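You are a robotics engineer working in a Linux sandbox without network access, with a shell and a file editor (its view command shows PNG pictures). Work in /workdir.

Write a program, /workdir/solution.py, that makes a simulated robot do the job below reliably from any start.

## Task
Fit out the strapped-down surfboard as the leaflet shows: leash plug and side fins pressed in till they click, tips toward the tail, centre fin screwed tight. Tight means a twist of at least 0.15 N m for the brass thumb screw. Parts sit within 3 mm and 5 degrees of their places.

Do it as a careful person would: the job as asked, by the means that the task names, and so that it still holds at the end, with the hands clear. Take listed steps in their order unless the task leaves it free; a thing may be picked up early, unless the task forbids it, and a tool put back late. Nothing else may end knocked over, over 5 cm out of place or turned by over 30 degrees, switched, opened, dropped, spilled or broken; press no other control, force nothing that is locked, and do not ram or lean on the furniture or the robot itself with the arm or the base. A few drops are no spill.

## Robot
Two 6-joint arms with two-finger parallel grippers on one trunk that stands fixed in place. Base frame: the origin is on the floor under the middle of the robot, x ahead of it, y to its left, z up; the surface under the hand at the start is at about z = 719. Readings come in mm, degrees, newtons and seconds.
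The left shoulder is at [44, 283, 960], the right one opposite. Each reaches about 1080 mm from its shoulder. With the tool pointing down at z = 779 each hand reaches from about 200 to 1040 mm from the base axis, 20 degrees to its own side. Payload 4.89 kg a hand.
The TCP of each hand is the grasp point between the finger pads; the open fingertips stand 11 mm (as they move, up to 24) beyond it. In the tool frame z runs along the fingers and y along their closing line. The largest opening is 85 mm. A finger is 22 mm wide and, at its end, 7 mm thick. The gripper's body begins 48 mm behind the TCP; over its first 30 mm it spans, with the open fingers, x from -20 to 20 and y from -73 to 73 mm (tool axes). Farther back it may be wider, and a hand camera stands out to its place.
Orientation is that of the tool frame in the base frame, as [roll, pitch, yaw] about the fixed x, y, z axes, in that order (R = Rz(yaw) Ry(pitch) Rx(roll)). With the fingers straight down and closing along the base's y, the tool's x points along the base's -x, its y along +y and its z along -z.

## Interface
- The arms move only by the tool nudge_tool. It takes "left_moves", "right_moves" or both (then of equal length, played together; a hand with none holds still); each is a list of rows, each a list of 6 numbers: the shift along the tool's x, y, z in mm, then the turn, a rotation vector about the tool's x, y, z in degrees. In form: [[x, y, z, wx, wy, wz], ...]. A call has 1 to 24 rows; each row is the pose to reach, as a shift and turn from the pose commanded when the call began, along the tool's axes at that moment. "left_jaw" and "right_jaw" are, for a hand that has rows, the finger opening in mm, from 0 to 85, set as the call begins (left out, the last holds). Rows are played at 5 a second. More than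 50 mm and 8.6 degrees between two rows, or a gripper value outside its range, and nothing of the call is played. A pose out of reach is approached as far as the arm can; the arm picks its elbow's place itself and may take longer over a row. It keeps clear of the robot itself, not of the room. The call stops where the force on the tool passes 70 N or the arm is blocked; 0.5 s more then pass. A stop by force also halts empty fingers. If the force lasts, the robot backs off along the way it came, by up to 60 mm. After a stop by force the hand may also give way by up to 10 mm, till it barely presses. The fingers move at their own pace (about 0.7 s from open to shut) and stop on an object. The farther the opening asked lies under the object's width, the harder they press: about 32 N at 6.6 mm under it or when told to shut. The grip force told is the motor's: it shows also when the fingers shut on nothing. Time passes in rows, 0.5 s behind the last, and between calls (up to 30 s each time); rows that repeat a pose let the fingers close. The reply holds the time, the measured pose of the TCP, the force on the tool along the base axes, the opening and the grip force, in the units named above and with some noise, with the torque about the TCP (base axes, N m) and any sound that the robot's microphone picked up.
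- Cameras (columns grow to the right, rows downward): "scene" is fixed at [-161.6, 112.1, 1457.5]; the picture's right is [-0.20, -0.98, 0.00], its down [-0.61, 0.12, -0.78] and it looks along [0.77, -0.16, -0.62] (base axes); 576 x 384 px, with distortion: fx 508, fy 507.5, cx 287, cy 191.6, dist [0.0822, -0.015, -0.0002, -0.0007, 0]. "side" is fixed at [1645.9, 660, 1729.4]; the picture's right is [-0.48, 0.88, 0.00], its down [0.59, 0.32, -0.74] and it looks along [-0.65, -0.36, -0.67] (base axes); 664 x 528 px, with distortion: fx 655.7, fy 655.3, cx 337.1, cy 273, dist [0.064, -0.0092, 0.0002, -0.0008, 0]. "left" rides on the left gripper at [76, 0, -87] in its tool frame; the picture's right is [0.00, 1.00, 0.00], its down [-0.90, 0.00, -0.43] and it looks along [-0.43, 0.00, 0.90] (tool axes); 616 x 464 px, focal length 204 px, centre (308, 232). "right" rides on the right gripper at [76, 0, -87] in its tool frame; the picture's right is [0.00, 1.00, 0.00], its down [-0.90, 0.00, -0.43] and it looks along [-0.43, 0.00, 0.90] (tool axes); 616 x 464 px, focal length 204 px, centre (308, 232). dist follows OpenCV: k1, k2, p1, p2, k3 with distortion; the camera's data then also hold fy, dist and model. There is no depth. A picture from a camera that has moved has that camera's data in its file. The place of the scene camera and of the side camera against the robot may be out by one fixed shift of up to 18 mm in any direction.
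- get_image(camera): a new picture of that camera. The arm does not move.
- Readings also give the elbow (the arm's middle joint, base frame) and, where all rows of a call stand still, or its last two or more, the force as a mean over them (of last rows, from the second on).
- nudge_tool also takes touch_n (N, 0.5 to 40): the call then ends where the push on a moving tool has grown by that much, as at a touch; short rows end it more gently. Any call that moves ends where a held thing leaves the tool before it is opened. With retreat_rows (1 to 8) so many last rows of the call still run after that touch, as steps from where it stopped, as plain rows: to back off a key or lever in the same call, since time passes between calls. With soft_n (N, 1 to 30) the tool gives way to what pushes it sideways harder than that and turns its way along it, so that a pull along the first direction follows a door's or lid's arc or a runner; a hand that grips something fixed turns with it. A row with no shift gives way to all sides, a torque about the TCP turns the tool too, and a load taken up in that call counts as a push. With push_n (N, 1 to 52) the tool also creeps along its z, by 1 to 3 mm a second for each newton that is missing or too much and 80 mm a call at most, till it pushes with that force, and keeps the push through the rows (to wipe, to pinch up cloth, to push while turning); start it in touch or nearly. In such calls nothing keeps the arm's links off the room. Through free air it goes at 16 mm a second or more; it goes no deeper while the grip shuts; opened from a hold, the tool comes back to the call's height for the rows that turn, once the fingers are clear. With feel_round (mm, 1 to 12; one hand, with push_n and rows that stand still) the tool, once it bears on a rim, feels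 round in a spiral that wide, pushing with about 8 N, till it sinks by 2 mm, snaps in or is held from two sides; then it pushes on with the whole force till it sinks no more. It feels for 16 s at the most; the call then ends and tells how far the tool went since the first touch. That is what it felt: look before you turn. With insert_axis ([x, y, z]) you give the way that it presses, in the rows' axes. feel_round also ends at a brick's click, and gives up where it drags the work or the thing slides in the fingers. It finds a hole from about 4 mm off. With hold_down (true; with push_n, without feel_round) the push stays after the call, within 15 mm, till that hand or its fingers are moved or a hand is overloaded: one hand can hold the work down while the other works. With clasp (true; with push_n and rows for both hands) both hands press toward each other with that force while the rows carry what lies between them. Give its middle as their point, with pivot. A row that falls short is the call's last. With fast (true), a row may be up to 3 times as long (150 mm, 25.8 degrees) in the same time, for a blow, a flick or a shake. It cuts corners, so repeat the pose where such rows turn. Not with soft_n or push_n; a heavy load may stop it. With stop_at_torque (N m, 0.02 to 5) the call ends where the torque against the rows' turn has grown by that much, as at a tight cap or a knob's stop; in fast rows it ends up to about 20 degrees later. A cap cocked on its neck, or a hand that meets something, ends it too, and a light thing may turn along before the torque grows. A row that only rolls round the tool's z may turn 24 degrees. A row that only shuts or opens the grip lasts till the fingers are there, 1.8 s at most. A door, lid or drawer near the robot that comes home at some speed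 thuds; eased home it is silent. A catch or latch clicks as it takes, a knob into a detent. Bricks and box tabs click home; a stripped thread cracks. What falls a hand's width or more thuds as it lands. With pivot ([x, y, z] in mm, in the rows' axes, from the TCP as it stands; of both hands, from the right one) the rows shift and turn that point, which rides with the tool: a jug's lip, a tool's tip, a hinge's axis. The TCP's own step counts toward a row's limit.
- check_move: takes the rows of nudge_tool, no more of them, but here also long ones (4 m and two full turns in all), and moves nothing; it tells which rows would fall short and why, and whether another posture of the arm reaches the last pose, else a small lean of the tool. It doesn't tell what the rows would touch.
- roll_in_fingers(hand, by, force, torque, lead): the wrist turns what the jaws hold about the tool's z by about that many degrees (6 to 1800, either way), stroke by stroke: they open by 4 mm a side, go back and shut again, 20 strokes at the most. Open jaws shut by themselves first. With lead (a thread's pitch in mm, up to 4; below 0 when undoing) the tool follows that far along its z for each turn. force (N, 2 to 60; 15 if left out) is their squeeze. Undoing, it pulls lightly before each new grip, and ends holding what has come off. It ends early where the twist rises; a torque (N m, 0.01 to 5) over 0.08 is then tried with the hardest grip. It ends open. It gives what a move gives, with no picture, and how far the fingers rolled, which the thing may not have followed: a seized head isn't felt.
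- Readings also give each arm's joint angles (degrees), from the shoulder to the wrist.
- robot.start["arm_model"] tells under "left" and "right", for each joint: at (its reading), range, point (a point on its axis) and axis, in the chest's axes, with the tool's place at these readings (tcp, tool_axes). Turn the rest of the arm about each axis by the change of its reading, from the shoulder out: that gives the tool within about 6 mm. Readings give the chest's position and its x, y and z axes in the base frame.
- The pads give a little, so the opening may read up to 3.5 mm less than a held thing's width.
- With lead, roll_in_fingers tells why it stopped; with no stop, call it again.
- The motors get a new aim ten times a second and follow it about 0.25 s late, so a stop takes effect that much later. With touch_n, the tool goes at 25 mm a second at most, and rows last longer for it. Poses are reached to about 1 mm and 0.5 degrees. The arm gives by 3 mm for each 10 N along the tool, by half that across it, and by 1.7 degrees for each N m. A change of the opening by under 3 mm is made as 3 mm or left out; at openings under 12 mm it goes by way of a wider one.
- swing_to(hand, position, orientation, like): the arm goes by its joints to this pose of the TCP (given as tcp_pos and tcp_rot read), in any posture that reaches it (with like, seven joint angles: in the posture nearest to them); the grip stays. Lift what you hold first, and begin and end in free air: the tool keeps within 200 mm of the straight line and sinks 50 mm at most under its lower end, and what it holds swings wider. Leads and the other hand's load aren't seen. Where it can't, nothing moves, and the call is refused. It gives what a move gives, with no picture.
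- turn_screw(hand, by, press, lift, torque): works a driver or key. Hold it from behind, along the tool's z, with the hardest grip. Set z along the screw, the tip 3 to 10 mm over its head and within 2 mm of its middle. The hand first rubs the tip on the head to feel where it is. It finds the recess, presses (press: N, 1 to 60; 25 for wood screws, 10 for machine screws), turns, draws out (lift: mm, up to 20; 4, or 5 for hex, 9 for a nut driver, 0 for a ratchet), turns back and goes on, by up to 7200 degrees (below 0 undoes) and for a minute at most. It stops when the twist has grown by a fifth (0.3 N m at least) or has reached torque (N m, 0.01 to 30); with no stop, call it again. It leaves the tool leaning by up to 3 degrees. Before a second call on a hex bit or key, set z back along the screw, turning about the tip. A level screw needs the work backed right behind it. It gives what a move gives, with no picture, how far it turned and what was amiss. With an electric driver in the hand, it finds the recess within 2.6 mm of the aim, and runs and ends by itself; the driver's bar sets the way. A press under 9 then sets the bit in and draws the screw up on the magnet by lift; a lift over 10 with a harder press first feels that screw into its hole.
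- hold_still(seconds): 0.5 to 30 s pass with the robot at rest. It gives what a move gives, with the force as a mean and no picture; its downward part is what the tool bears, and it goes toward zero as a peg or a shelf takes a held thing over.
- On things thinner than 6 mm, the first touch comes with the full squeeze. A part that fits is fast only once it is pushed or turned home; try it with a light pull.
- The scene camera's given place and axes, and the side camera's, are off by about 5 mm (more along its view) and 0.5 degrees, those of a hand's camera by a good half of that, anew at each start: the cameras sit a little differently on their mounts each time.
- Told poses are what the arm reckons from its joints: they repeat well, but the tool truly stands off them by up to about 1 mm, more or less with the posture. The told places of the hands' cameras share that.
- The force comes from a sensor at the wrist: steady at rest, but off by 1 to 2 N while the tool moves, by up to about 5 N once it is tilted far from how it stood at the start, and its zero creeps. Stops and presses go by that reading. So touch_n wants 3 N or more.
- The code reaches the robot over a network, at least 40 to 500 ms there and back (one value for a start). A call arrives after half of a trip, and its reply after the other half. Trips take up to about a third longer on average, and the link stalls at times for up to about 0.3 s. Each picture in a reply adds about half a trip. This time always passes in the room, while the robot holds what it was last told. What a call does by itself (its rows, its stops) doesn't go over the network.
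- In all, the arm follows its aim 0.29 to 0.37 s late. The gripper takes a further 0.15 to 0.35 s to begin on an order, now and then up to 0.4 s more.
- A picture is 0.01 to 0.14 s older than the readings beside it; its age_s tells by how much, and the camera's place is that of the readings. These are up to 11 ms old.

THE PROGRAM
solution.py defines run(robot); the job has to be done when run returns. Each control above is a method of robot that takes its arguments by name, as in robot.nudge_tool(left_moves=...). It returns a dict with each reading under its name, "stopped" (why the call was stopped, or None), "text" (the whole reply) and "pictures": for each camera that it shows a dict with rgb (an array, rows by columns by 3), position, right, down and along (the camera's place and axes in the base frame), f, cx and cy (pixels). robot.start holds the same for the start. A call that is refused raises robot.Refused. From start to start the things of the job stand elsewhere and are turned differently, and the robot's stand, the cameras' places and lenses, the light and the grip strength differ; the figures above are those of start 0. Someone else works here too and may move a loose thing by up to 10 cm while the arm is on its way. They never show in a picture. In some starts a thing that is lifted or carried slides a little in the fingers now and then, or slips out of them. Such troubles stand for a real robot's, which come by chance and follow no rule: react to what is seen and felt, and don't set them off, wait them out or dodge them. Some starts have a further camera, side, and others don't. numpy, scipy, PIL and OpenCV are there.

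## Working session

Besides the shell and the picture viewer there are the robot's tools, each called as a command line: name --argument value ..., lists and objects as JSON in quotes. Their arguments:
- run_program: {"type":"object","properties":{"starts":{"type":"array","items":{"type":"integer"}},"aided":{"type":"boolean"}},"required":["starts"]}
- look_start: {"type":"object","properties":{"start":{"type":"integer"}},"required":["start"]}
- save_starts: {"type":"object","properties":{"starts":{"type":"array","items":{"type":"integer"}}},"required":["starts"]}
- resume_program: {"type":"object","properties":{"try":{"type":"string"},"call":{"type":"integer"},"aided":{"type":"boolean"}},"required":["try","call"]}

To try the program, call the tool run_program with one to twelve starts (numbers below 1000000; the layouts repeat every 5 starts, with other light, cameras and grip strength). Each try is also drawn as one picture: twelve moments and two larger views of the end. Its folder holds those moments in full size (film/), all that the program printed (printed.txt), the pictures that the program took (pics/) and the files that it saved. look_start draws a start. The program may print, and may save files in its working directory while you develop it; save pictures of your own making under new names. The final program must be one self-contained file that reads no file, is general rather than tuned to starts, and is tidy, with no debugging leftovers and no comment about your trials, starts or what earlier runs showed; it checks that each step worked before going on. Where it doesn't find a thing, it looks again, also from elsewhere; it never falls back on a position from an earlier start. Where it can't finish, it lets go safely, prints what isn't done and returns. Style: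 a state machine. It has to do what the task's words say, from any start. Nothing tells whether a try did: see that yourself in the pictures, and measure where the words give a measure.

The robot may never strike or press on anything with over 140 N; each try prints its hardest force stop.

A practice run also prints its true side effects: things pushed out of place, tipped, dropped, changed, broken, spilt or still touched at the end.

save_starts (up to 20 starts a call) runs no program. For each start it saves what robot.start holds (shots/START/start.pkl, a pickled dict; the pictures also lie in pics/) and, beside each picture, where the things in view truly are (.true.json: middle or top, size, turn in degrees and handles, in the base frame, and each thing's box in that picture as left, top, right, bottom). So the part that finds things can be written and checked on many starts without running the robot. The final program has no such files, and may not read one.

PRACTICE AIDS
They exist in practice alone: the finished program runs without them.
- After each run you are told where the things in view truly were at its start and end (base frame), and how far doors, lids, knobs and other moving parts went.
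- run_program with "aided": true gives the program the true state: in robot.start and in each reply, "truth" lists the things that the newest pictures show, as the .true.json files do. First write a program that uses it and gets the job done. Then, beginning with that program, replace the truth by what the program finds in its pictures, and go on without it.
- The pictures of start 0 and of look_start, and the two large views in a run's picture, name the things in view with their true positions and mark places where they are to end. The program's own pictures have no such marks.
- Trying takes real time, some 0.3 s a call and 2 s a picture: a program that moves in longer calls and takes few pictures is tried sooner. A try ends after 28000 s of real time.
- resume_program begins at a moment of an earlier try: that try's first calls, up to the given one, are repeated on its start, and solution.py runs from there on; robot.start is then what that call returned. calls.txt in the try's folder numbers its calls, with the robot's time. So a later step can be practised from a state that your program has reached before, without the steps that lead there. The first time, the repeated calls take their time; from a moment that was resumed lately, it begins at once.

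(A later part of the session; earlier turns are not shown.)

```bash
cd /workdir && ls && ls src dev && wc -l src/* && cat src/1_base.py
```

```text
dev
pics
runs
shots
solution.py
src
start0
dev:
build.sh
e1.py
e2.py
e3.py
e4.py
e5.py
ed.py
lib0.py
mont.py
off.py
t1.py
t2.py
t3.py
t4.py
t5.py
t6.py
t_plan.py
t_start.py
vis0.py
wrap.py
x0.pkl

src:
1_base.py
2_arm.py
3_vision.py
4_plan.py
5_job.py
  224 src/1_base.py
  214 src/2_arm.py
  403 src/3_vision.py
  227 src/4_plan.py
  479 src/5_job.py
 1547 total
"""Fits out a strapped-down surfboard in the order of its leaflet.

Leash plug, centre fin, thumb screw, the two orange fins, the two yellow fins.  A state
machine (class Job) takes each part through fetching, carrying, entering, fastening and
inspecting.  Lengths are in mm, angles in degrees, and poses are 4 x 4 matrices.

The frames of the board, the rack and the fins have x toward the tail and z up.
"""
import itertools
from collections import namedtuple
from enum import Enum, auto

import cv2
import numpy as np
from numpy.linalg import inv, norm
from scipy import ndimage
from scipy.optimize import least_squares
from scipy.spatial import cKDTree
from scipy.spatial.transform import Rotation


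class Trouble(Exception):
    """A step did not work out."""


# ------------------------------------------------------------------------------ geometry

UP = np.array([0.0, 0.0, 1.0])


def pose(x=0.0, y=0.0, z=0.0, rx=0.0, ry=0.0, rz=0.0):
    """The pose with this shift and this rotation vector."""
    matrix = np.eye(4)
    matrix[:3, :3] = Rotation.from_rotvec([rx, ry, rz], degrees=True).as_matrix()
    matrix[:3, 3] = x, y, z
    return matrix


def six(matrix):
    """The shift and the rotation vector of a pose."""
    return np.r_[matrix[:3, 3], Rotation.from_matrix(matrix[:3, :3]).as_rotvec(degrees=True)]


def apply(matrix, points):
    return np.asarray(points, float) @ matrix[:3, :3].T + matrix[:3, 3]


def raised(matrix, height):
    return pose(z=height) @ matrix


def placed(matrix, point):
    """The same orientation at another point."""
    return pose(*(point - matrix[:3, 3])) @ matrix


def between(first, second, share):
    return first @ pose(*(six(inv(first) @ second) * share))


def gap(first, second):
    """The distance and the angle from one pose to another."""
    change = six(inv(first) @ second)
    return norm(change[:3]), norm(change[3:])


def unit(vectors):
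    return vectors / (norm(vectors, axis=-1, keepdims=True) + 1e-12)


def heading(vector):
    return np.degrees(np.arctan2(vector[1], vector[0]))


def tilt(matrix):
    return np.degrees(np.arccos(np.clip(matrix[2, 2], -1, 1)))


def wrap(angle, period=360.0):
    return (angle + period / 2) % period - period / 2


DOWN = pose(ry=180)


# -------------------------------------------------------------------------------- shapes
# An outline is an array (n, 3, 3): for each sample its point, tangent and outward direction.

def line_edges(start, end, outward, spacing):
    start, end = np.array(start, float), np.array(end, float)
    count = max(1, round(norm(end - start) / spacing))
    return np.array([(start + (end - start) * (i + 0.5) / count, unit(end - start), outward)
                     for i in range(count)])


def ring_edges(centre, radius, count):
    angles = (np.arange(count) + 0.5) * 2 * np.pi / count
    outward = np.c_[np.cos(angles), np.sin(angles), np.zeros(count)]
    return np.stack([outward * radius + centre, np.cross(UP, outward), outward], axis=1)


def box_edges(x, y, length, width, corner):
    """The straight sides of a level rectangle with rounded corners."""
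    a, b = length / 2, width / 2
    sides = []
    for s in (1, -1):
        sides.append(line_edges((x - a + corner, y + s * b, 0), (x + a - corner, y + s * b, 0), (0, s, 0), 5))
        sides.append(line_edges((x + s * a, y - b + corner, 0), (x + s * a, y + b - corner, 0), (s, 0, 0), 1.5))
    return np.vstack(sides)


def profile_edges(corners, spacing):
    """A line through (x, z) corners that runs clockwise round a fin seen from -y."""
    return np.vstack([line_edges((a[0], 0, a[1]), (b[0], 0, b[1]),
                                 unit(np.array([a[1] - b[1], 0, b[0] - a[0]])), spacing)
                      for a, b in zip(corners, corners[1:])])


def silhouette(profile, thickness, eye):
    """Moves each sample of a plate's profile to the face whose edge bounds the plate from there."""
    outline = profile.copy()
    facing = np.sum((eye - profile[:, 0]) * profile[:, 2], axis=1)
    outline[:, 0, 1] = -np.sign(facing * eye[1]) * thickness / 2
    return outline


class Fin:
    """A fin; its origin is the middle of the blade's foot, with the tab below it.

    Of all parts: the foot lies `depth` under the origin and has surely entered its mouth once
    it is `entry` deep; the origin ends `seated` over the board.
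    """

    depth, entry, seated = 15.0, 6.0, 0.5

    def __init__(self, name, hue, blade, tab, thickness):
        self.name, self.hue, self.thickness = name, hue, thickness
        self.height = blade[:, 1].max()
        front, back = tab
        tab = [(back, -3), (back, -self.depth), (front, -self.depth), (front, -3)]
        self.blade_edges, self.tab_edges = profile_edges(blade, 5), profile_edges(tab, 3)
        self.corners = np.insert(np.vstack([blade, tab]), 1, 0, axis=1)
        self.core = self.height * np.array([(x, 0, z) for x, z in (
            (-0.3, 0.12), (-0.15, 0.35), (0.0, 0.55), (0.2, 0.7), (0.4, 0.82), (0.55, 0.91), (0.22, 0.45))])
        self.middle = self.height * np.array([0.08, 0, 0.4])
        self.crown = self.blade_edges[:, 0]
        rim = np.vstack([self.crown, self.tab_edges[::2, 0]])
        self.hull = np.vstack([self.middle + (rim[::skip] - self.middle) * share
                               for skip, share in ((1, 1), (2, 0.75), (3, 0.5), (6, 0.25))])

    def blade_outline(self, eye):
        return silhouette(self.blade_edges, 3.0, eye)

    def outline(self, eye):
        return np.vstack([self.blade_outline(eye), silhouette(self.tab_edges, self.thickness, eye)])


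class Round:
    """The plug or the screw; its origin is the middle of its top face, which shows a sharp ring.

    drums: radius, top and bottom of the head and of what lies below it.
    rests: for each way that it can lie, its tilt and the height of the head's middle.
    """

    def __init__(self, name, hue, ring, drums, rests, entry, seated):
        self.name, self.hue, self.drums, self.rests = name, hue, drums, rests
        self.depth, self.entry, self.seated = -drums[-1][2], entry, seated
        self.radius, self.head = drums[0][0], -drums[0][2]
        self.ring = ring_edges((0, 0, 0), ring, 40)
        self.core = ring_edges((0, 0, 0), 10.3, 9)[:, 0]
        self.middle = -UP * self.head / 2
        self.crown = np.vstack([ring_edges((0, 0, z), self.radius, 12)[:, 0] for z in drums[0][1:]])
        self.hull = np.vstack([self.crown, -UP * self.depth])

    def outline(self, eye):
        """The ring, the drums' sides and the bounding half of each rim, but for what the head hides."""
        pieces = [self.ring] if unit(eye)[2] > 0.3 else []
        across = unit(np.cross(UP, eye))
        for radius, top, bottom in self.drums:
            for z, end in ((top, 1), (bottom, -1)):
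                rim = ring_edges((0, 0, z), radius, round(2 * radius))
                facing = np.sum(unit(eye - rim[:, 0]) * rim[:, 2], axis=1)
                pieces.append(rim[facing < 0 if end * (eye[2] - z) > 0 else facing > 0.2])
            if abs(unit(eye)[2]) < 0.75:
                pieces += [line_edges(out * radius + UP * top, out * radius + UP * bottom, out, 2.5)
                           for out in (across, -across)]
        outline = np.vstack(pieces)
        rays = outline[:, :1] + unit(eye - outline[:, :1]) * np.arange(2, 40, 2)[:, None]
        in_head = (norm(rays[..., :2], axis=2) < self.radius - 0.5) & (rays[..., 2] < -2) & (rays[..., 2] > -self.head)
        return outline[~in_head.any(axis=1)]


BLADE = np.array([(-54.3, 0), (-44.8, 18.3), (-33.7, 38.3), (-20.5, 58.3), (-8, 71.5), (10, 86), (24, 95),
                  (41, 103.3), (56.4, 108.8), (69, 112), (75, 109.5), (78, 105), (71, 97.5), (60.5, 88),
                  (52.1, 78.3), (44.5, 63.3), (41.8, 48), (41.8, 33.3), (46.3, 14), (53.5, 0)])
ORANGE = Fin("orange side fin", 17, BLADE, (-44, 44), 6.6)
YELLOW = Fin("yellow side fin", 45, BLADE * (0.797, 0.812), (-35, 35), 6.6)
TEAL = Fin("teal centre fin", 190, BLADE * (1.065, 1.205), (-100, 50), 8.8)
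PLUG = Round("leash plug", 357, 8.9, drums=[(11.9, -1.5, -18)],
             rests=[(0, 9), (180, 9), (90, 11.9)], entry=2.8, seated=2.5)
SCREW = Round("thumb screw", 42, 10.8, drums=[(11.9, -1.5, -12), (5.5, -12, -19), (2, -19, -31)],
              rests=[(0, 13), (180, 6), (90, 11.9), (62, 13.3)], entry=4.0, seated=18.2)

# The centre fin's tab runs on ahead of its blade as a tongue with the screw's hole.
SCREW_HOLE = np.array([-88.0, 0.0, 0.0])
TONGUE_EDGES = np.vstack([line_edges((-98, s * 4.4, 0), (-60, s * 4.4, 0), (0, s, 0), 3) for s in (1, -1)]
                         + [line_edges((-100, -3, 0), (-100, 3, 0), (-1, 0, 0), 1),
                            ring_edges(SCREW_HOLE, 2.3, 12) * [[1], [1], [-1]]])

# The board's origin is the middle of the plug's cup.  Flanges: x, y, length, width.
FLANGES = np.array([(0, 0, 35.8, 35.8), (-138.1, 0, 173.2, 31.5),
                    (-150, 110, 93.5, 29), (-150, -110, 93.5, 29),
                    (-300, 135, 111.4, 29), (-300, -135, 111.4, 29)])
BOARD_EDGES = np.vstack([ring_edges((0, 0, 0), FLANGES[0, 2] / 2, 32)]
                        + [box_edges(*flange, 9) for flange in FLANGES[1:]])
BOARD_PLAN = ((-1030, -800, -450, -300, -200, -120, -40, 0, 35), (60, 200, 215, 200, 183, 162, 131, 110, 80))
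BOARD_OVER_TABLE = 90.7

# The rack's origin is the foot of the blade in its middle slot.
RACK_SLOTS = (-106, -53, 0, 53, 106)
RACK_BOLTS = [(x, y, -1) for x in (-60.2, 60.2) for y in (-118.5, 118.5)]
RACK_SCREW = (-97, -102, 18)
RACK_PLAN = ((-110, 70), (-127, 127))
RACK_OVER_TABLE = 19.0
```

```bash
cd /workdir && cat src/2_arm.py
```

```text
# ---------------------------------------------------------------------------------- arms

Posture = namedtuple("Posture", "slack roll easy balls")
CAMERA = np.array([76.0, 0.0, -87.0])


def fingertip(opening):
    """How far the fingertips stand beyond the TCP; the fingers swing on 57 mm links."""
    return np.sqrt(57.15 ** 2 - (opening / 2 - 5.5) ** 2) - 32.9


def hand_balls(opening):
    """Balls (x, y, z, radius) in the tool frame that cover the hand, but for its very tips."""
    y, z = opening / 2, fingertip(opening)
    knuckle = 54 + opening / 10
    finger = [(y + 7, z - 22, 11), (y + 14, z - 42, 15), ((y + 22 + knuckle) / 2, -46, 15), (knuckle, -68, 15)]
    balls = [(0, s * out, back, radius) for s in (1, -1) for out, back, radius in finger]
    balls += [(x, s * (y + 4), z - back, 4) for x in (-7, 7) for s in (1, -1) for back in (7, 15)]
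    balls += [(0, s * 18, -68, 20) for s in (1, -1)] + [(77, s * 22, -98, 18) for s in (1, 0, -1)]
    return np.array(balls + [(0, 0, -110, 42), (-42, 0, -98, 22), (0, 0, -155, 45), (0, 0, -200, 45)])


def hand_blocks(opening):
    """Convex blocks in the tool frame that cover what the hand hides from its own camera."""
    y, z = opening / 2, fingertip(opening)
    pad = [(11, y, z), (11, y + 8, z), (11, y + 15, z - 12), (11, y, z - 40), (11, y + 17, z - 40)]
    links = [(20, y - 1, z - 38), (20, y + 30, z - 42), (20, 5, -75), (20, 75, -75)]
    blocks = [[(sx * a, sy * b, c) for a, b, c in block for sx in (1, -1)]
              for block in (pad, links) for sy in (1, -1)]
    return blocks + [[(a, sy * 40, c) for a, c in ((-30, -45), (20, -48), (38, -82)) for sy in (1, -1)]]


def rows_through(stations, step):
    """Poses `step` mm apart on straight lines from the first station through the others."""
    rows = []
    for start, end in zip(stations, stations[1:]):
        distance, angle = gap(start, end)
        count = int(np.ceil(max(distance / step, angle / min(7.0, step), 1)))
        rows += [between(start, end, (i + 1) / count) for i in range(count)]
    return rows


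class Link:
    """The line to the robot; it keeps the newest readings and all that was heard."""

    def __init__(self, robot):
        self.robot = robot
        self.readings = robot.start
        self.sounds = []

    def call(self, control, **arguments):
        try:
            reply = getattr(self.robot, control)(**arguments)
        except self.robot.Refused as refusal:
            raise Trouble(f"{control} was refused: {refusal}") from refusal
        self.sounds += [line for line in reply["text"].splitlines() if line.startswith("heard")]
        if "left_tcp_pos" in reply:
            self.readings = reply
        return reply

    def clicks(self):
        return sum("snap" in sound or "click" in sound for sound in self.sounds)


class Arm:
    """One arm with its hand and camera.

    Rows count from the commanded pose, which is never told, and sticking joints leave the
    hand a little off it.  So `aim` follows that pose with a Kalman filter.
    """

    def __init__(self, link, name):
        self.link, self.name = link, name
        self.side = 1 if name == "left" else -1
        self.mount = np.eye(4)
        self.gains = np.ones(3)
        self.calibrated = False
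        self.zero = np.zeros(3)
        self.reset_aim()
        model = link.robot.start["arm_model"][name]
        joints = np.array(model["point"]) + link.readings["chest position"]
        across = np.array(model["axis"][1])
        self.base = joints[0]
        self.upper, self.fore = (norm(np.cross(joints[i + 1] - joints[i], across)) for i in (2, 3))
        self.offset = abs((joints[5] - joints[0]) @ across)
        self.neck, self.length = np.abs(np.array(model["axis"][5:]) @ np.subtract(model["tcp"], model["point"][5]))

    def read(self, what):
        return self.link.readings[f"{self.name}_{what}"]

    @property
    def tool(self):
        turn = Rotation.from_euler("xyz", self.read("tcp_rot"), degrees=True)
        return pose(*self.read("tcp_pos"), *turn.as_rotvec(degrees=True))

    @property
    def opening(self):
        return self.read("grip_width")

    @property
    def force(self):
        return np.array(self.link.readings.get(f"{self.name}_mean force", self.read("wrist_force"))) - self.zero

    def tare(self):
        self.zero = self.zero + self.force

    def reset_aim(self):
        self.aim = self.tool
        self.doubt = np.diag([0.5] * 3 + [0.25] * 3) ** 2

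    def posture(self, tool, opening=30):
        """For a pose of the tool: the reach left over, the last joint's angle, whether the arm
        is neither cramped nor near a limit or a singularity, and balls round the arm."""
        wrist = tool[:3, 3] - self.length * tool[:3, 2]
        out = wrist - self.base
        swing = np.arctan2(out[1], out[0]) + self.side * np.arcsin(min(1, self.offset / norm(out[:2])))
        ahead = np.array([np.cos(swing), np.sin(swing), 0])
        across = np.cross(UP, ahead)
        neck = unit(np.cross(tool[:3, 2], across))
        bend = wrist - self.neck * neck
        end = bend + self.side * self.offset * across
        span = norm(end - self.base)
        cosine = (self.upper ** 2 + span ** 2 - self.fore ** 2) / (2 * self.upper * span)
        rise = np.arcsin((end - self.base)[2] / span) + np.arccos(np.clip(cosine, -1, 1))
        elbow = self.base + self.upper * (np.cos(rise) * ahead + np.sin(rise) * UP)
        links = [wrist, wrist - 20 * tool[:3, 2], (wrist + bend) / 2, bend, bend - 20 * neck, (bend + end) / 2]
        links += [end + (elbow - end) * share for share in np.linspace(0, 1, 9)]
        hand = hand_balls(opening)
        balls = np.vstack([np.c_[apply(tool, hand[:, :3]), hand[:, 3]], np.c_[links, np.full(len(links), 52)]])
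        roll = np.degrees(np.arctan2(neck @ tool[:3, 1], -neck @ tool[:3, 0]))
        easy = abs(roll) < 165 and abs(tool[:3, 2] @ across) < 0.85 and (end - self.base) @ ahead > 150 and span > 235
        return Posture(self.upper + self.fore - span, roll, easy, balls)

    def reaches(self, tool, slack=6):
        posture = self.posture(tool)
        return posture.easy and posture.slack >= slack

    def within_reach(self, tool, slack=6):
        """The pose itself, or else drawn in toward the shoulder."""
        inward = unit((self.base - tool[:3, 3]) * (1, 1, 0))
        for _ in range(4):
            tool = pose(*inward * max(0, slack - self.posture(tool).slack)) @ tool
        return tool

    def rolled(self, tool, roll):
        """The tool turned about its own axis, so that the last joint stands at this angle."""
        return tool @ pose(rz=wrap(roll - self.posture(tool).roll))

    def upright(self, point, roll=0.0):
        return self.rolled(placed(DOWN, point), roll)

    def sweep(self, start, end):
        """Stations up to the end pose that turn the wrist the way that its limits allow."""
        rolls = [self.posture(tool).roll for tool in (start, end)]
        count = int(max(gap(start, end)[1] / 40, abs(rolls[1] - rolls[0]) / 90))
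        stations = []
        for share in np.linspace(0, 1, count + 2)[1:-1]:
            mixed = start + (end - start) * share
            along = unit(mixed[:3, 2])
            lean = unit(np.cross(-UP, along)) * np.degrees(np.arccos(np.clip(-along[2], -1, 1)))
            stations.append(self.rolled(pose(*mixed[:3, 3], *lean) @ DOWN, np.interp(share, (0, 1), rolls)))
        return stations + [end]

    def move(self, *stations, step=40.0, jaw=None, touch=None, rest=2):
        """Goes straight through the stations, `step` mm a row.  False if the robot stopped short."""
        path = rows_through((self.aim,) + stations, step)
        path += [path[-1] if path else self.aim] * rest
        for first in range(0, len(path), 24):
            batch = path[first:first + 24]
            order = {f"{self.name}_moves": [six(inv(self.aim) @ row).tolist() for row in batch]}
            if jaw is not None and first == 0:
                order[f"{self.name}_jaw"] = min(jaw, 85)
            if touch:
                order["touch_n"] = touch
            stopped = self.link.call("nudge_tool", **order)["stopped"]
            if stopped:
                if "row's line" in stopped:
                    self._follow(min(rows_through([self.aim] + batch, 0.2), key=lambda row: gap(row, self.tool)[0]))
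                else:
                    self.reset_aim()
                if "left the tool" in stopped:
                    raise Trouble(f"the part slipped out of the {self.name} hand")
                return False
            self._follow(batch[-1])
        return True

    def _follow(self, aim):
        carry = np.eye(6)
        carry[:3, 3:] = np.radians(np.cross(np.eye(3), aim[:3, 3] - self.aim[:3, 3])).T
        self.doubt = carry @ self.doubt @ carry.T + np.diag([0.03] * 3 + [0.003] * 3) ** 2
        self.aim = aim

    def glide(self, *stations, **options):
        """A move that ends in free air, where the reading shows how the commanded pose stands."""
        if not self.move(*stations, **options):
            raise Trouble(f"the {self.name} arm stopped: {self.link.readings['stopped']}")
        tool = self.tool
        error = np.r_[tool[:3, 3] - self.aim[:3, 3], six(tool @ inv(self.aim))[3:]]
        if norm(error[:3]) > 8:
            self.reset_aim()
            raise Trouble(f"the {self.name} arm fell short by {norm(error[:3]):.0f} mm")
        gain = self.doubt @ inv(self.doubt + np.diag([0.4] * 3 + [0.2] * 3) ** 2)
        change = gain @ error
        self.doubt = self.doubt - gain @ self.doubt
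        self.aim = placed(pose(0, 0, 0, *change[3:]) @ self.aim, self.aim[:3, 3] + change[:3])
        self.tare()

    def set_jaw(self, opening):
        self.move(jaw=opening, rest=7)

    def look(self):
        return View(self.link.call("get_image", camera=self.name)["pictures"][self.name], self)
```

```bash
cd /workdir && cat src/3_vision.py
```

```text
# -------------------------------------------------------------------------------- vision

Fit = namedtuple("Fit", "pose share count")


class View:
    """A picture with its camera."""

    def __init__(self, picture, arm=None):
        self.rgb = cv2.GaussianBlur(np.asarray(picture["rgb"], np.float32), (0, 0), 0.7)
        turn = Rotation.from_matrix(np.c_[picture["right"], picture["down"], picture["along"]])
        self.told = pose(*picture["position"], *turn.as_rotvec(degrees=True))
        self.focal = np.array([picture["f"], picture.get("fy", picture["f"])])
        self.centre = np.array([picture["cx"], picture["cy"]]) - 0.5
        self.bulge = picture.get("dist", (0, 0))[:2]
        self.arm = arm
        self.gains = arm.gains if arm else np.ones(3)
        self.hidden = np.zeros(self.rgb.shape[:2], np.uint8)
        if arm:
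            self.tool = arm.tool
            for block in hand_blocks(arm.opening):
                self.hide(apply(self.tool, block), 3 if arm.calibrated else 10)

    @property
    def camera(self):
        return self.told @ self.arm.mount if self.arm else self.told

    def _stretch(self, flat):
        square = np.minimum(np.sum(flat ** 2, axis=-1, keepdims=True), 2)
        return 1 + self.bulge[0] * square + self.bulge[1] * square ** 2

    def pixels(self, points):
        """Where points given in the camera's frame show."""
        flat = points[..., :2] / np.maximum(points[..., 2:], 1)
        return flat * self._stretch(flat) * self.focal + self.centre

    def project(self, points):
        return self.pixels(apply(inv(self.camera), points))

    def on_level(self, pixels, height):
        """Where the rays of these pixels meet a level plane."""
        flat = (pixels - self.centre) / self.focal
        flat = flat / self._stretch(flat / self._stretch(flat))
        rays = np.c_[flat, np.ones(len(flat))] @ self.camera[:3, :3].T
        eye = self.camera[:3, 3]
        return eye + rays * (height - eye[2]) / np.minimum(rays[:, 2:], -1e-3)

    def hide(self, points, margin):
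        """Leaves what lies behind these points out of all searches."""
        hull = cv2.convexHull(np.clip(self.project(points), -5000, 5000).round().astype(np.int32))
        cv2.fillConvexPoly(self.hidden, hull, 1)
        cv2.polylines(self.hidden, [hull], True, 1, 2 * margin)

    def sample(self, pixels, image=None):
        """The values at a grid of pixels, and whether each is in plain sight."""
        grid = np.clip(pixels, -9, 9999).astype(np.float32)
        values = cv2.remap(self.rgb if image is None else image, grid, None, cv2.INTER_LINEAR,
                           borderMode=cv2.BORDER_REPLICATE)
        return values, cv2.remap(self.hidden, grid, None, cv2.INTER_NEAREST, borderValue=1) == 0

    def balance(self, board):
        """Finds the gains that make the board's paint white in this camera."""
        spots = [(x, y, 0) for x in range(-330, 0, 30) for y in (-65, -40, 40, 65)]
        values, in_sight = self.sample(self.project(apply(board, spots))[None])
        values = values[in_sight]
        values = values[(values.min(axis=1) > 0.6 * values.max(axis=1)) & (values.min(axis=1) > 70)]
        if len(values) >= 8:
            self.gains = np.median(values.mean(axis=1, keepdims=True) / values, axis=0)
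        return self.gains

    def likeness(self, shape):
        """From 0 to 1: how much each pixel looks like the paint of this part."""
        hsv = cv2.cvtColor(np.float32(self.rgb * self.gains), cv2.COLOR_RGB2HSV)
        width, dull = (22, 0.15) if shape is TEAL else (10, 0.4)
        return np.exp(-0.5 * (wrap(hsv[..., 0] - shape.hue) / width) ** 2) * np.clip((hsv[..., 1] - dull) / 0.3, 0, 1)


def dark_to_light(inner, outer):
    """Judges the edge of a dark flange on the white board."""
    return (outer.min(axis=-1) > 1.25 * inner.min(axis=-1) + 10) & (inner.min(axis=-1) > 0.5 * inner.max(axis=-1))


def any_edge(inner, outer):
    return np.ones(inner.shape[:2])


def paint_ends(colour):
    """Judges edges that have this colour inside and another one outside."""
    def tint(rgb):
        return (rgb + 4) / np.sum(rgb + 4, axis=-1, keepdims=True)

    def judge(inner, outer):
        near, far = (norm(tint(side) - tint(colour), axis=-1) for side in (inner, outer))
        return np.exp(-(near / 0.16) ** 2) * np.clip(0.25 + (far - near) / 0.06, 0.02, 1)
    return judge


def find_edges(view, to_camera, outline, judge, reach):
    """Seeks each sample of an outline within `reach` pixels.

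    Returns the points found, their pixels and normals, and how many samples were in sight.
    """
    points = outline[:, 0]
    at, ahead, outside = (view.pixels(apply(to_camera, points + 0.2 * shift))
                          for shift in (0, outline[:, 1], outline[:, 2]))
    along = unit(ahead - at)
    normal = along[:, ::-1] * (1, -1)
    normal *= np.sign(np.sum(normal * (outside - at), axis=1, keepdims=True))
    steps = np.arange(-reach - 2.5, reach + 2.51, 0.5)
    grid = at[:, None] + steps[:, None] * normal[:, None]
    profile = np.mean([view.sample(grid + shift * along[:, None])[0] for shift in (-1, 0, 1)], axis=0)
    in_sight = view.sample(grid)[1]
    slope = profile[:, 6:-2] - profile[:, 2:-6]
    grey = slope.mean(axis=-1, keepdims=True)
    strength = norm(grey + 2 * (slope - grey), axis=-1)
    score = strength * judge(profile[:, :-8], profile[:, 8:]) * in_sight[:, :-8] * in_sight[:, 8:]
    score *= np.exp(-0.5 * (steps[4:-4] / reach) ** 2)
    peaks = (strength[:, 1:-1] >= strength[:, :-2]) & (strength[:, 1:-1] > strength[:, 2:])
    score = score[:, 1:-1] * peaks
    rows, best = np.arange(len(points)), score.argmax(axis=1)
    before, top, after = (strength[rows, best + i] for i in range(3))
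    shift = steps[5:-5][best] + 0.25 * (before - after) / np.minimum(before - 2 * top + after, -1e-6)
    found = score[rows, best] > 7
    pixels = at + shift[:, None] * normal
    return points[found], pixels[found], normal[found], int(in_sight[:, len(steps) // 2].sum())


def adjust(sightings, to_camera, spread, reaches):
    """Finds the numbers that lay outlines on the edges in the pictures.

    sightings: (view, outline, judge); to_camera(numbers, view) poses the outline; spread is how
    far from zero each number is expected.  Returns the numbers, and the share and the count of
    samples that then lie on an edge.
    """
    spread = np.r_[spread, 0.4]
    free = spread > 0
    scaled = np.zeros(free.sum())

    def numbers(values):
        full = np.zeros(len(spread))
        full[free] = values * spread[free]
        return full[:-1], full[-1]

    def misses(values):
        guess, bloom = numbers(values)
        poses = {view: to_camera(guess, view) for view in views}
        return np.concatenate([np.sum((view.pixels(apply(poses[view], points)) - pixels) * normal, axis=1) + bloom
                               for view, points, pixels, normal, _ in edges])

    def costs(values):
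        miss = misses(values) / softness
        return np.r_[np.sign(miss) * np.sqrt(np.log1p(miss ** 2)), values]

    views = {view for view, _, _ in sightings}
    for reach in reaches:
        softness = max(0.6, reach / 4)
        edges = [(view, *find_edges(view, to_camera(numbers(scaled)[0], view), outline, judge, reach))
                 for view, outline, judge in sightings]
        scaled = least_squares(costs, scaled, max_nfev=25).x
    count = int(np.sum(np.abs(misses(scaled)) < 1.2))
    return numbers(scaled)[0], count / max(1, sum(edge[-1] for edge in edges)), count


def fit_pose(sightings, guess, spread, reaches, axes=None):
    """Refines the pose of a thing; spread is given along and about these axes, or else its own."""
    axes = guess if axes is None else axes
    within = inv(axes) @ guess
    change, share, count = adjust(
        sightings, lambda x, view: inv(view.camera) @ axes @ pose(*x) @ within, spread, reaches)
    return Fit(axes @ pose(*change) @ within, share, count)


def best_of(fits):
    """The fit with the most samples on an edge, less those that found none."""
    return max(fits, key=lambda fit: fit.count * (2 - 1 / max(fit.share, 0.01)) - 1000 * (fit.share < 0.3))


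def board_sightings(views):
    return [(view, BOARD_EDGES, dark_to_light) for view in views]


def fit_mount(views, guess):
    """How a hand's camera truly sits on its mount, and the level pose of the board that the views show."""
    found, share, count = adjust(
        board_sightings(views), lambda x, view: inv(view.told @ pose(*x[:6])) @ guess @ pose(*x[6:]),
        (3, 3, 4, 0.5, 0.5, 0.5, 8, 8, 8, 0.1, 0.1, 2), (14, 8, 4, 2, 2))
    return pose(*found[:6]), Fit(guess @ pose(*found[6:9], rz=found[11]), share, count)


def colour_of(view, shape, where):
    values, in_sight = view.sample(view.project(apply(where, shape.core))[None])
    return np.median(values[in_sight] if in_sight.any() else values[0], axis=0)


def fit_part(views, shape, guess, spread, reaches, axes=None):
    sightings = [(view, shape.outline(apply(inv(guess), view.camera[:3, 3])),
                  paint_ends(colour_of(view, shape, guess)) if isinstance(shape, Fin) else any_edge)
                 for view in views]
    return fit_pose(sightings, guess, spread, reaches, axes)


def fit_resting(views, shape, guess, lift):
    """Refines the pose of a round part on level ground; an upright plug gets the turn of its bar."""
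    lying = abs(guess[2, 2]) < 0.9
    fit = fit_part(views, shape, guess, (3, 3, lift, 0, 0, 15 * lying), (6, 3, 2), pose(*apply(guess, shape.middle)))
    if shape is PLUG and tilt(guess) < 10:
        return fit._replace(pose=fit.pose @ pose(rz=bar_turn(views, fit.pose)))
    return fit


def paint_share(views, shape, where):
    """How much a part at this pose would have its own colour in the pictures."""
    points = apply(where, shape.middle + 0.8 * (shape.crown - shape.middle))
    samples = [view.sample(view.project(points)[None], view.likeness(shape)) for view in views]
    return sum(values[in_sight].sum() for values, in_sight in samples) / sum(1 + seen.sum() for _, seen in samples)


def fit_seated(view, shape, seat):
    """How a part stands in its seat, which leaves it little play but in height."""
    if isinstance(shape, Round):
        return fit_part([view], shape, seat, (0.4, 0.4, 3, 0, 0, 0), (6, 3, 2))
    outline = shape.blade_outline(apply(inv(seat), view.camera[:3, 3]))
    return fit_pose([(view, outline, paint_ends(colour_of(view, shape, seat)))], seat, (2, 0.3, 3, 0.3, 3, 0), (6, 3, 2))


def board_near(view, board, place):
    """The board's pose as this picture shows it round a place on it, if enough flanges are in sight."""
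    point = place[:3, 3]
    outline = BOARD_EDGES - [point, (0, 0, 0), (0, 0, 0)]
    outline = outline[norm(outline[:, 0], axis=1) < 130]
    fit = fit_pose([(view, outline, dark_to_light)], board @ pose(*point), (1.5, 1.5, 0.7, 0, 0, 0.3), (4, 2, 2))
    print('  board near', six(inv(board @ pose(*point)) @ fit.pose), round(fit.share, 2), fit.count)  # DBG
    return fit.pose @ pose(*-point) if fit.share > 0.6 and fit.count > 25 else board


def find_board(view, height):
    """Matches dark patches on white with the pattern of the flanges; its scale gives the height."""
    white = cv2.morphologyEx(view.rgb.min(axis=2), cv2.MORPH_CLOSE, np.ones((41, 41), np.uint8))
    dark = (view.rgb.max(axis=2) < 0.65 * white) & (white > 60) & (view.hidden == 0)
    count, labels, stats, _ = cv2.connectedComponentsWithStats(dark.astype(np.uint8))
    patches = []
    for label in range(1, count):
        if 12 < stats[label, cv2.CC_STAT_AREA] < 8000:
            flat = view.on_level(np.argwhere(labels == label)[:, ::-1], height)[:, :2]
            middle, size, _ = cv2.minAreaRect(flat.astype(np.float32))
            if 18 < max(size) < 260 and 12 < min(size) < 60:
                patches.append((complex(*middle), max(size)))
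    if len(patches) < 3:
        return None
    middles, lengths = (np.array(column) for column in zip(*patches))
    pattern = FLANGES[:, 0] + 1j * FLANGES[:, 1]
    best, match = 2.3, None
    for i, j in itertools.permutations(range(len(patches)), 2):
        for a, b in itertools.combinations(range(len(pattern)), 2):
            turn = (middles[i] - middles[j]) / (pattern[a] - pattern[b])
            if 0.65 < abs(turn) < 1.5:
                expected = (pattern - pattern[a]) * turn + middles[i]
                miss = np.abs(expected[:, None] - middles) + 0.5 * np.abs(FLANGES[:, 2:3] * abs(turn) - lengths)
                score = np.maximum(0, 1 - miss.min(axis=1) / 20).sum()
                if score > best:
                    best, match = score, (expected[0], turn)
    if match is None:
        return None
    cup, turn = match
    eye = view.camera[:3, 3]
    guess = pose(*(eye + ((cup.real, cup.imag, height) - eye) / abs(turn)), rz=np.angle(turn, deg=True))
    fit = fit_pose(board_sightings([view]), guess, (10, 10, 10, 0, 0, 3), (5, 3, 2))
    return fit if fit.share > 0.5 and fit.count > 120 else None


def level_grid(frame, half, pitch):
    ticks = np.arange(-half, half + 0.01, pitch)
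    x, y = np.meshgrid(ticks, ticks)
    return apply(frame, np.dstack([x, y, np.zeros_like(x)]))


def find_rack(views, around, half, pitch, turns):
    """Seeks a teal fin between side fins of either colour, on a level grid round a pose.

    Returns the rack's pose, the fin in each slot and a score from 0 to 1.
    """
    grid = level_grid(around, half + 150, pitch)
    evidence = {}
    for fin in (TEAL, ORANGE, YELLOW):
        paint = [view.likeness(fin) for view in views]
        evidence[fin] = []
        for spot in fin.core:
            values, in_sight = np.swapaxes([view.sample(view.project(grid + UP * spot[2]), image)
                                            for view, image in zip(views, paint)], 0, 1)
            doubt = 0.3
            mean = (np.sum(np.sqrt(values) * in_sight, axis=0) / (in_sight.sum(axis=0) + doubt)) ** 2
            evidence[fin].append(mean.astype(np.float32))

    def blade(fin, y, turn):
        shifts = apply(pose(rz=turn), fin.core + (0, y, 0))[:, :2] / pitch
        return np.mean([cv2.warpAffine(layer, np.c_[np.eye(2), -shift], layer.shape)
                        for layer, shift in zip(evidence[fin], shifts)], axis=0)

    orders = [order[:2] + (TEAL,) + order[2:] for order in set(itertools.permutations((ORANGE, YELLOW) * 2))]
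    best = (None, None, 0.0)
    for turn in turns:
        scores = {(fin, y): np.log(blade(fin, y, turn) + 0.02)
                  for y in RACK_SLOTS for fin in ((ORANGE, YELLOW) if y else (TEAL,))}
        for order in orders:
            total = np.exp((sum(scores[key] for key in zip(order, RACK_SLOTS)) + scores[TEAL, 0]) / 6)
            cell = np.unravel_index(total.argmax(), total.shape)
            if total[cell] > best[2]:
                best = placed(around @ pose(rz=turn), grid[cell]), order, total[cell]
    return best


def fit_rack(views, guess, stock, spread, reaches):
    """Refines the rack's pose by its bolts and by the fins in it; stock maps a slot's y to its fin."""
    bolts = np.vstack([ring_edges(bolt, 4, 12) for bolt in RACK_BOLTS])
    sightings = [(view, bolts, any_edge) for view in views]
    for view, (y, fin) in itertools.product(views, stock.items()):
        eye = apply(inv(guess @ pose(y=y)), view.camera[:3, 3])
        outline = fin.blade_outline(eye)[np.abs(unit(eye - fin.blade_edges[:, 0])[:, 1]) > 0.3]
        if fin is TEAL:
            outline = np.vstack([outline, TONGUE_EDGES])
        if len(outline):
            sightings.append((view, outline + [(0, y, 0), (0, 0, 0), (0, 0, 0)],
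                              paint_ends(colour_of(view, fin, guess @ pose(y=y)))))
    return fit_pose(sightings, guess, spread, reaches)


def round_spots(views, shape, ground):
    """The points of a 2 mm grid over which the views see a patch like this round part, the likeliest first."""
    radius = norm(level_grid(np.eye(4), 24, 2), axis=-1)
    disc, ring = (np.float32(area / area.sum()) for area in (radius < 12, (radius > 16) & (radius < 24)))
    total = 0
    for view in views:
        pixels = view.project(ground + 12 * UP)
        values, in_sight = view.sample(pixels, view.likeness(shape))
        total += np.sqrt(np.maximum(cv2.filter2D(values, -1, disc - ring), 0)) * in_sight / len(views)
    peaks = (total == ndimage.maximum_filter(total, 17)) & (total > 0.12)
    return ground[peaks][np.argsort(-total[peaks])]


def bar_turn(views, plug):
    """The turn of the plug's bright bar against the pose given."""
    turns, across = np.arange(-110, 110, 1.0), np.arange(-4, 4.1, 0.25)
    spots = np.array([[(x, y, -3.0) for x in (-7, -6, -5, -4, 4, 5, 6, 7)] for y in across])
    points = np.array([apply(plug @ pose(rz=turn), spots) for turn in turns])
    values = sum(view.sample(view.project(points).reshape(len(turns), -1, 2))[0] for view in views)
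    light = values[..., 1:].reshape(len(turns), len(across), -1).mean(axis=2)
    return wrap(turns[ndimage.gaussian_filter(light, (5, 3), mode="constant").max(axis=1).argmax()], 180)


def resting_poses(shape, point):
    """The ways in which a round part may lie on this point of the ground."""
    return [pose(*point + UP * height, rz=turn) @ pose(ry=-lean) @ pose(*-shape.middle)
            for lean, height in shape.rests for turn in range(0, 360, 30 if lean % 180 else 360)]


def fin_poses(views, fin, ground):
    """The likeliest poses of a fin that lies, leans or stands over a grid of points on the ground.

    Many poses climb at random toward covering all of a patch of the fin's colour and nothing
    else.  Sums over an outline's inside come from running sums along the picture's rows.
    """
    chance = np.random.default_rng(0)
    paints = [view.likeness(fin) * (view.hidden == 0) for view in views]
    sums = [(np.cumsum(3 * paint - (view.hidden == 0), axis=1, dtype=np.float32), -np.cumsum(paint, axis=1))
            for view, paint in zip(views, paints)]

    def cover(middles, turns):
        corners = middles[:, None] + (fin.corners - fin.middle) @ turns.inv().as_matrix()
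        total = 0
        for view, images in zip(views, sums):
            outline = view.project(corners)
            centre = outline.mean(axis=1, keepdims=True)
            rise = (np.roll(outline, -1, axis=1) - outline)[..., 1]
            halfway = (np.roll(outline, -1, axis=1) + outline) / 2 - centre
            sense = np.sign(np.sum(halfway[..., 0] * rise, axis=1))
            for scale, image in zip((1, 1.4), images):
                pixels = centre + scale * halfway
                on_picture = (pixels[..., 1] > 0) & (pixels[..., 1] < len(image))
                total += sense * scale * np.sum(view.sample(pixels, image)[0] * on_picture * rise, axis=1)
        return total

    points = np.vstack([ground[::3, ::3] + UP * height for height in (4, 30, 55)])
    votes = np.mean([view.sample(view.project(points), paint)[0] for view, paint in zip(views, paints)], axis=0)
    weights = np.float64(votes).ravel() ** 6 + 1e-9
    middles = chance.choice(points.reshape(-1, 3), 30000, p=weights / weights.sum())
    turns = Rotation.from_quat(chance.normal(size=(len(middles), 4)))
    kept = np.argsort(-cover(middles, turns))[:200]
    for stride in np.geomspace(10, 0.6, 45):
        brood = np.repeat(kept, 10)
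        steps = chance.normal(size=(len(brood), 6)) * stride * (np.arange(len(brood)) % 10 > 0)[:, None]
        middles = middles[brood] + 0.6 * steps[:, :3]
        turns = Rotation.from_rotvec(steps[:, 3:], degrees=True) * turns[brood]
        scores = cover(middles, turns)
        kept = scores.reshape(-1, 10).argmax(axis=1) + np.arange(0, len(brood), 10)
    poses = []
    for i in kept[np.argsort(-scores[kept])]:
        found = pose(*middles[i], *turns[i].as_rotvec(degrees=True)) @ pose(*-fin.middle)
        if scores[i] > 50 and all(sum(gap(found, other)) > 30 for other in poses):
            poses.append(found)
            if len(poses) < 4: print('  fin pose', round(scores[i]), six(found))  # DBG
    return poses[:6]
```

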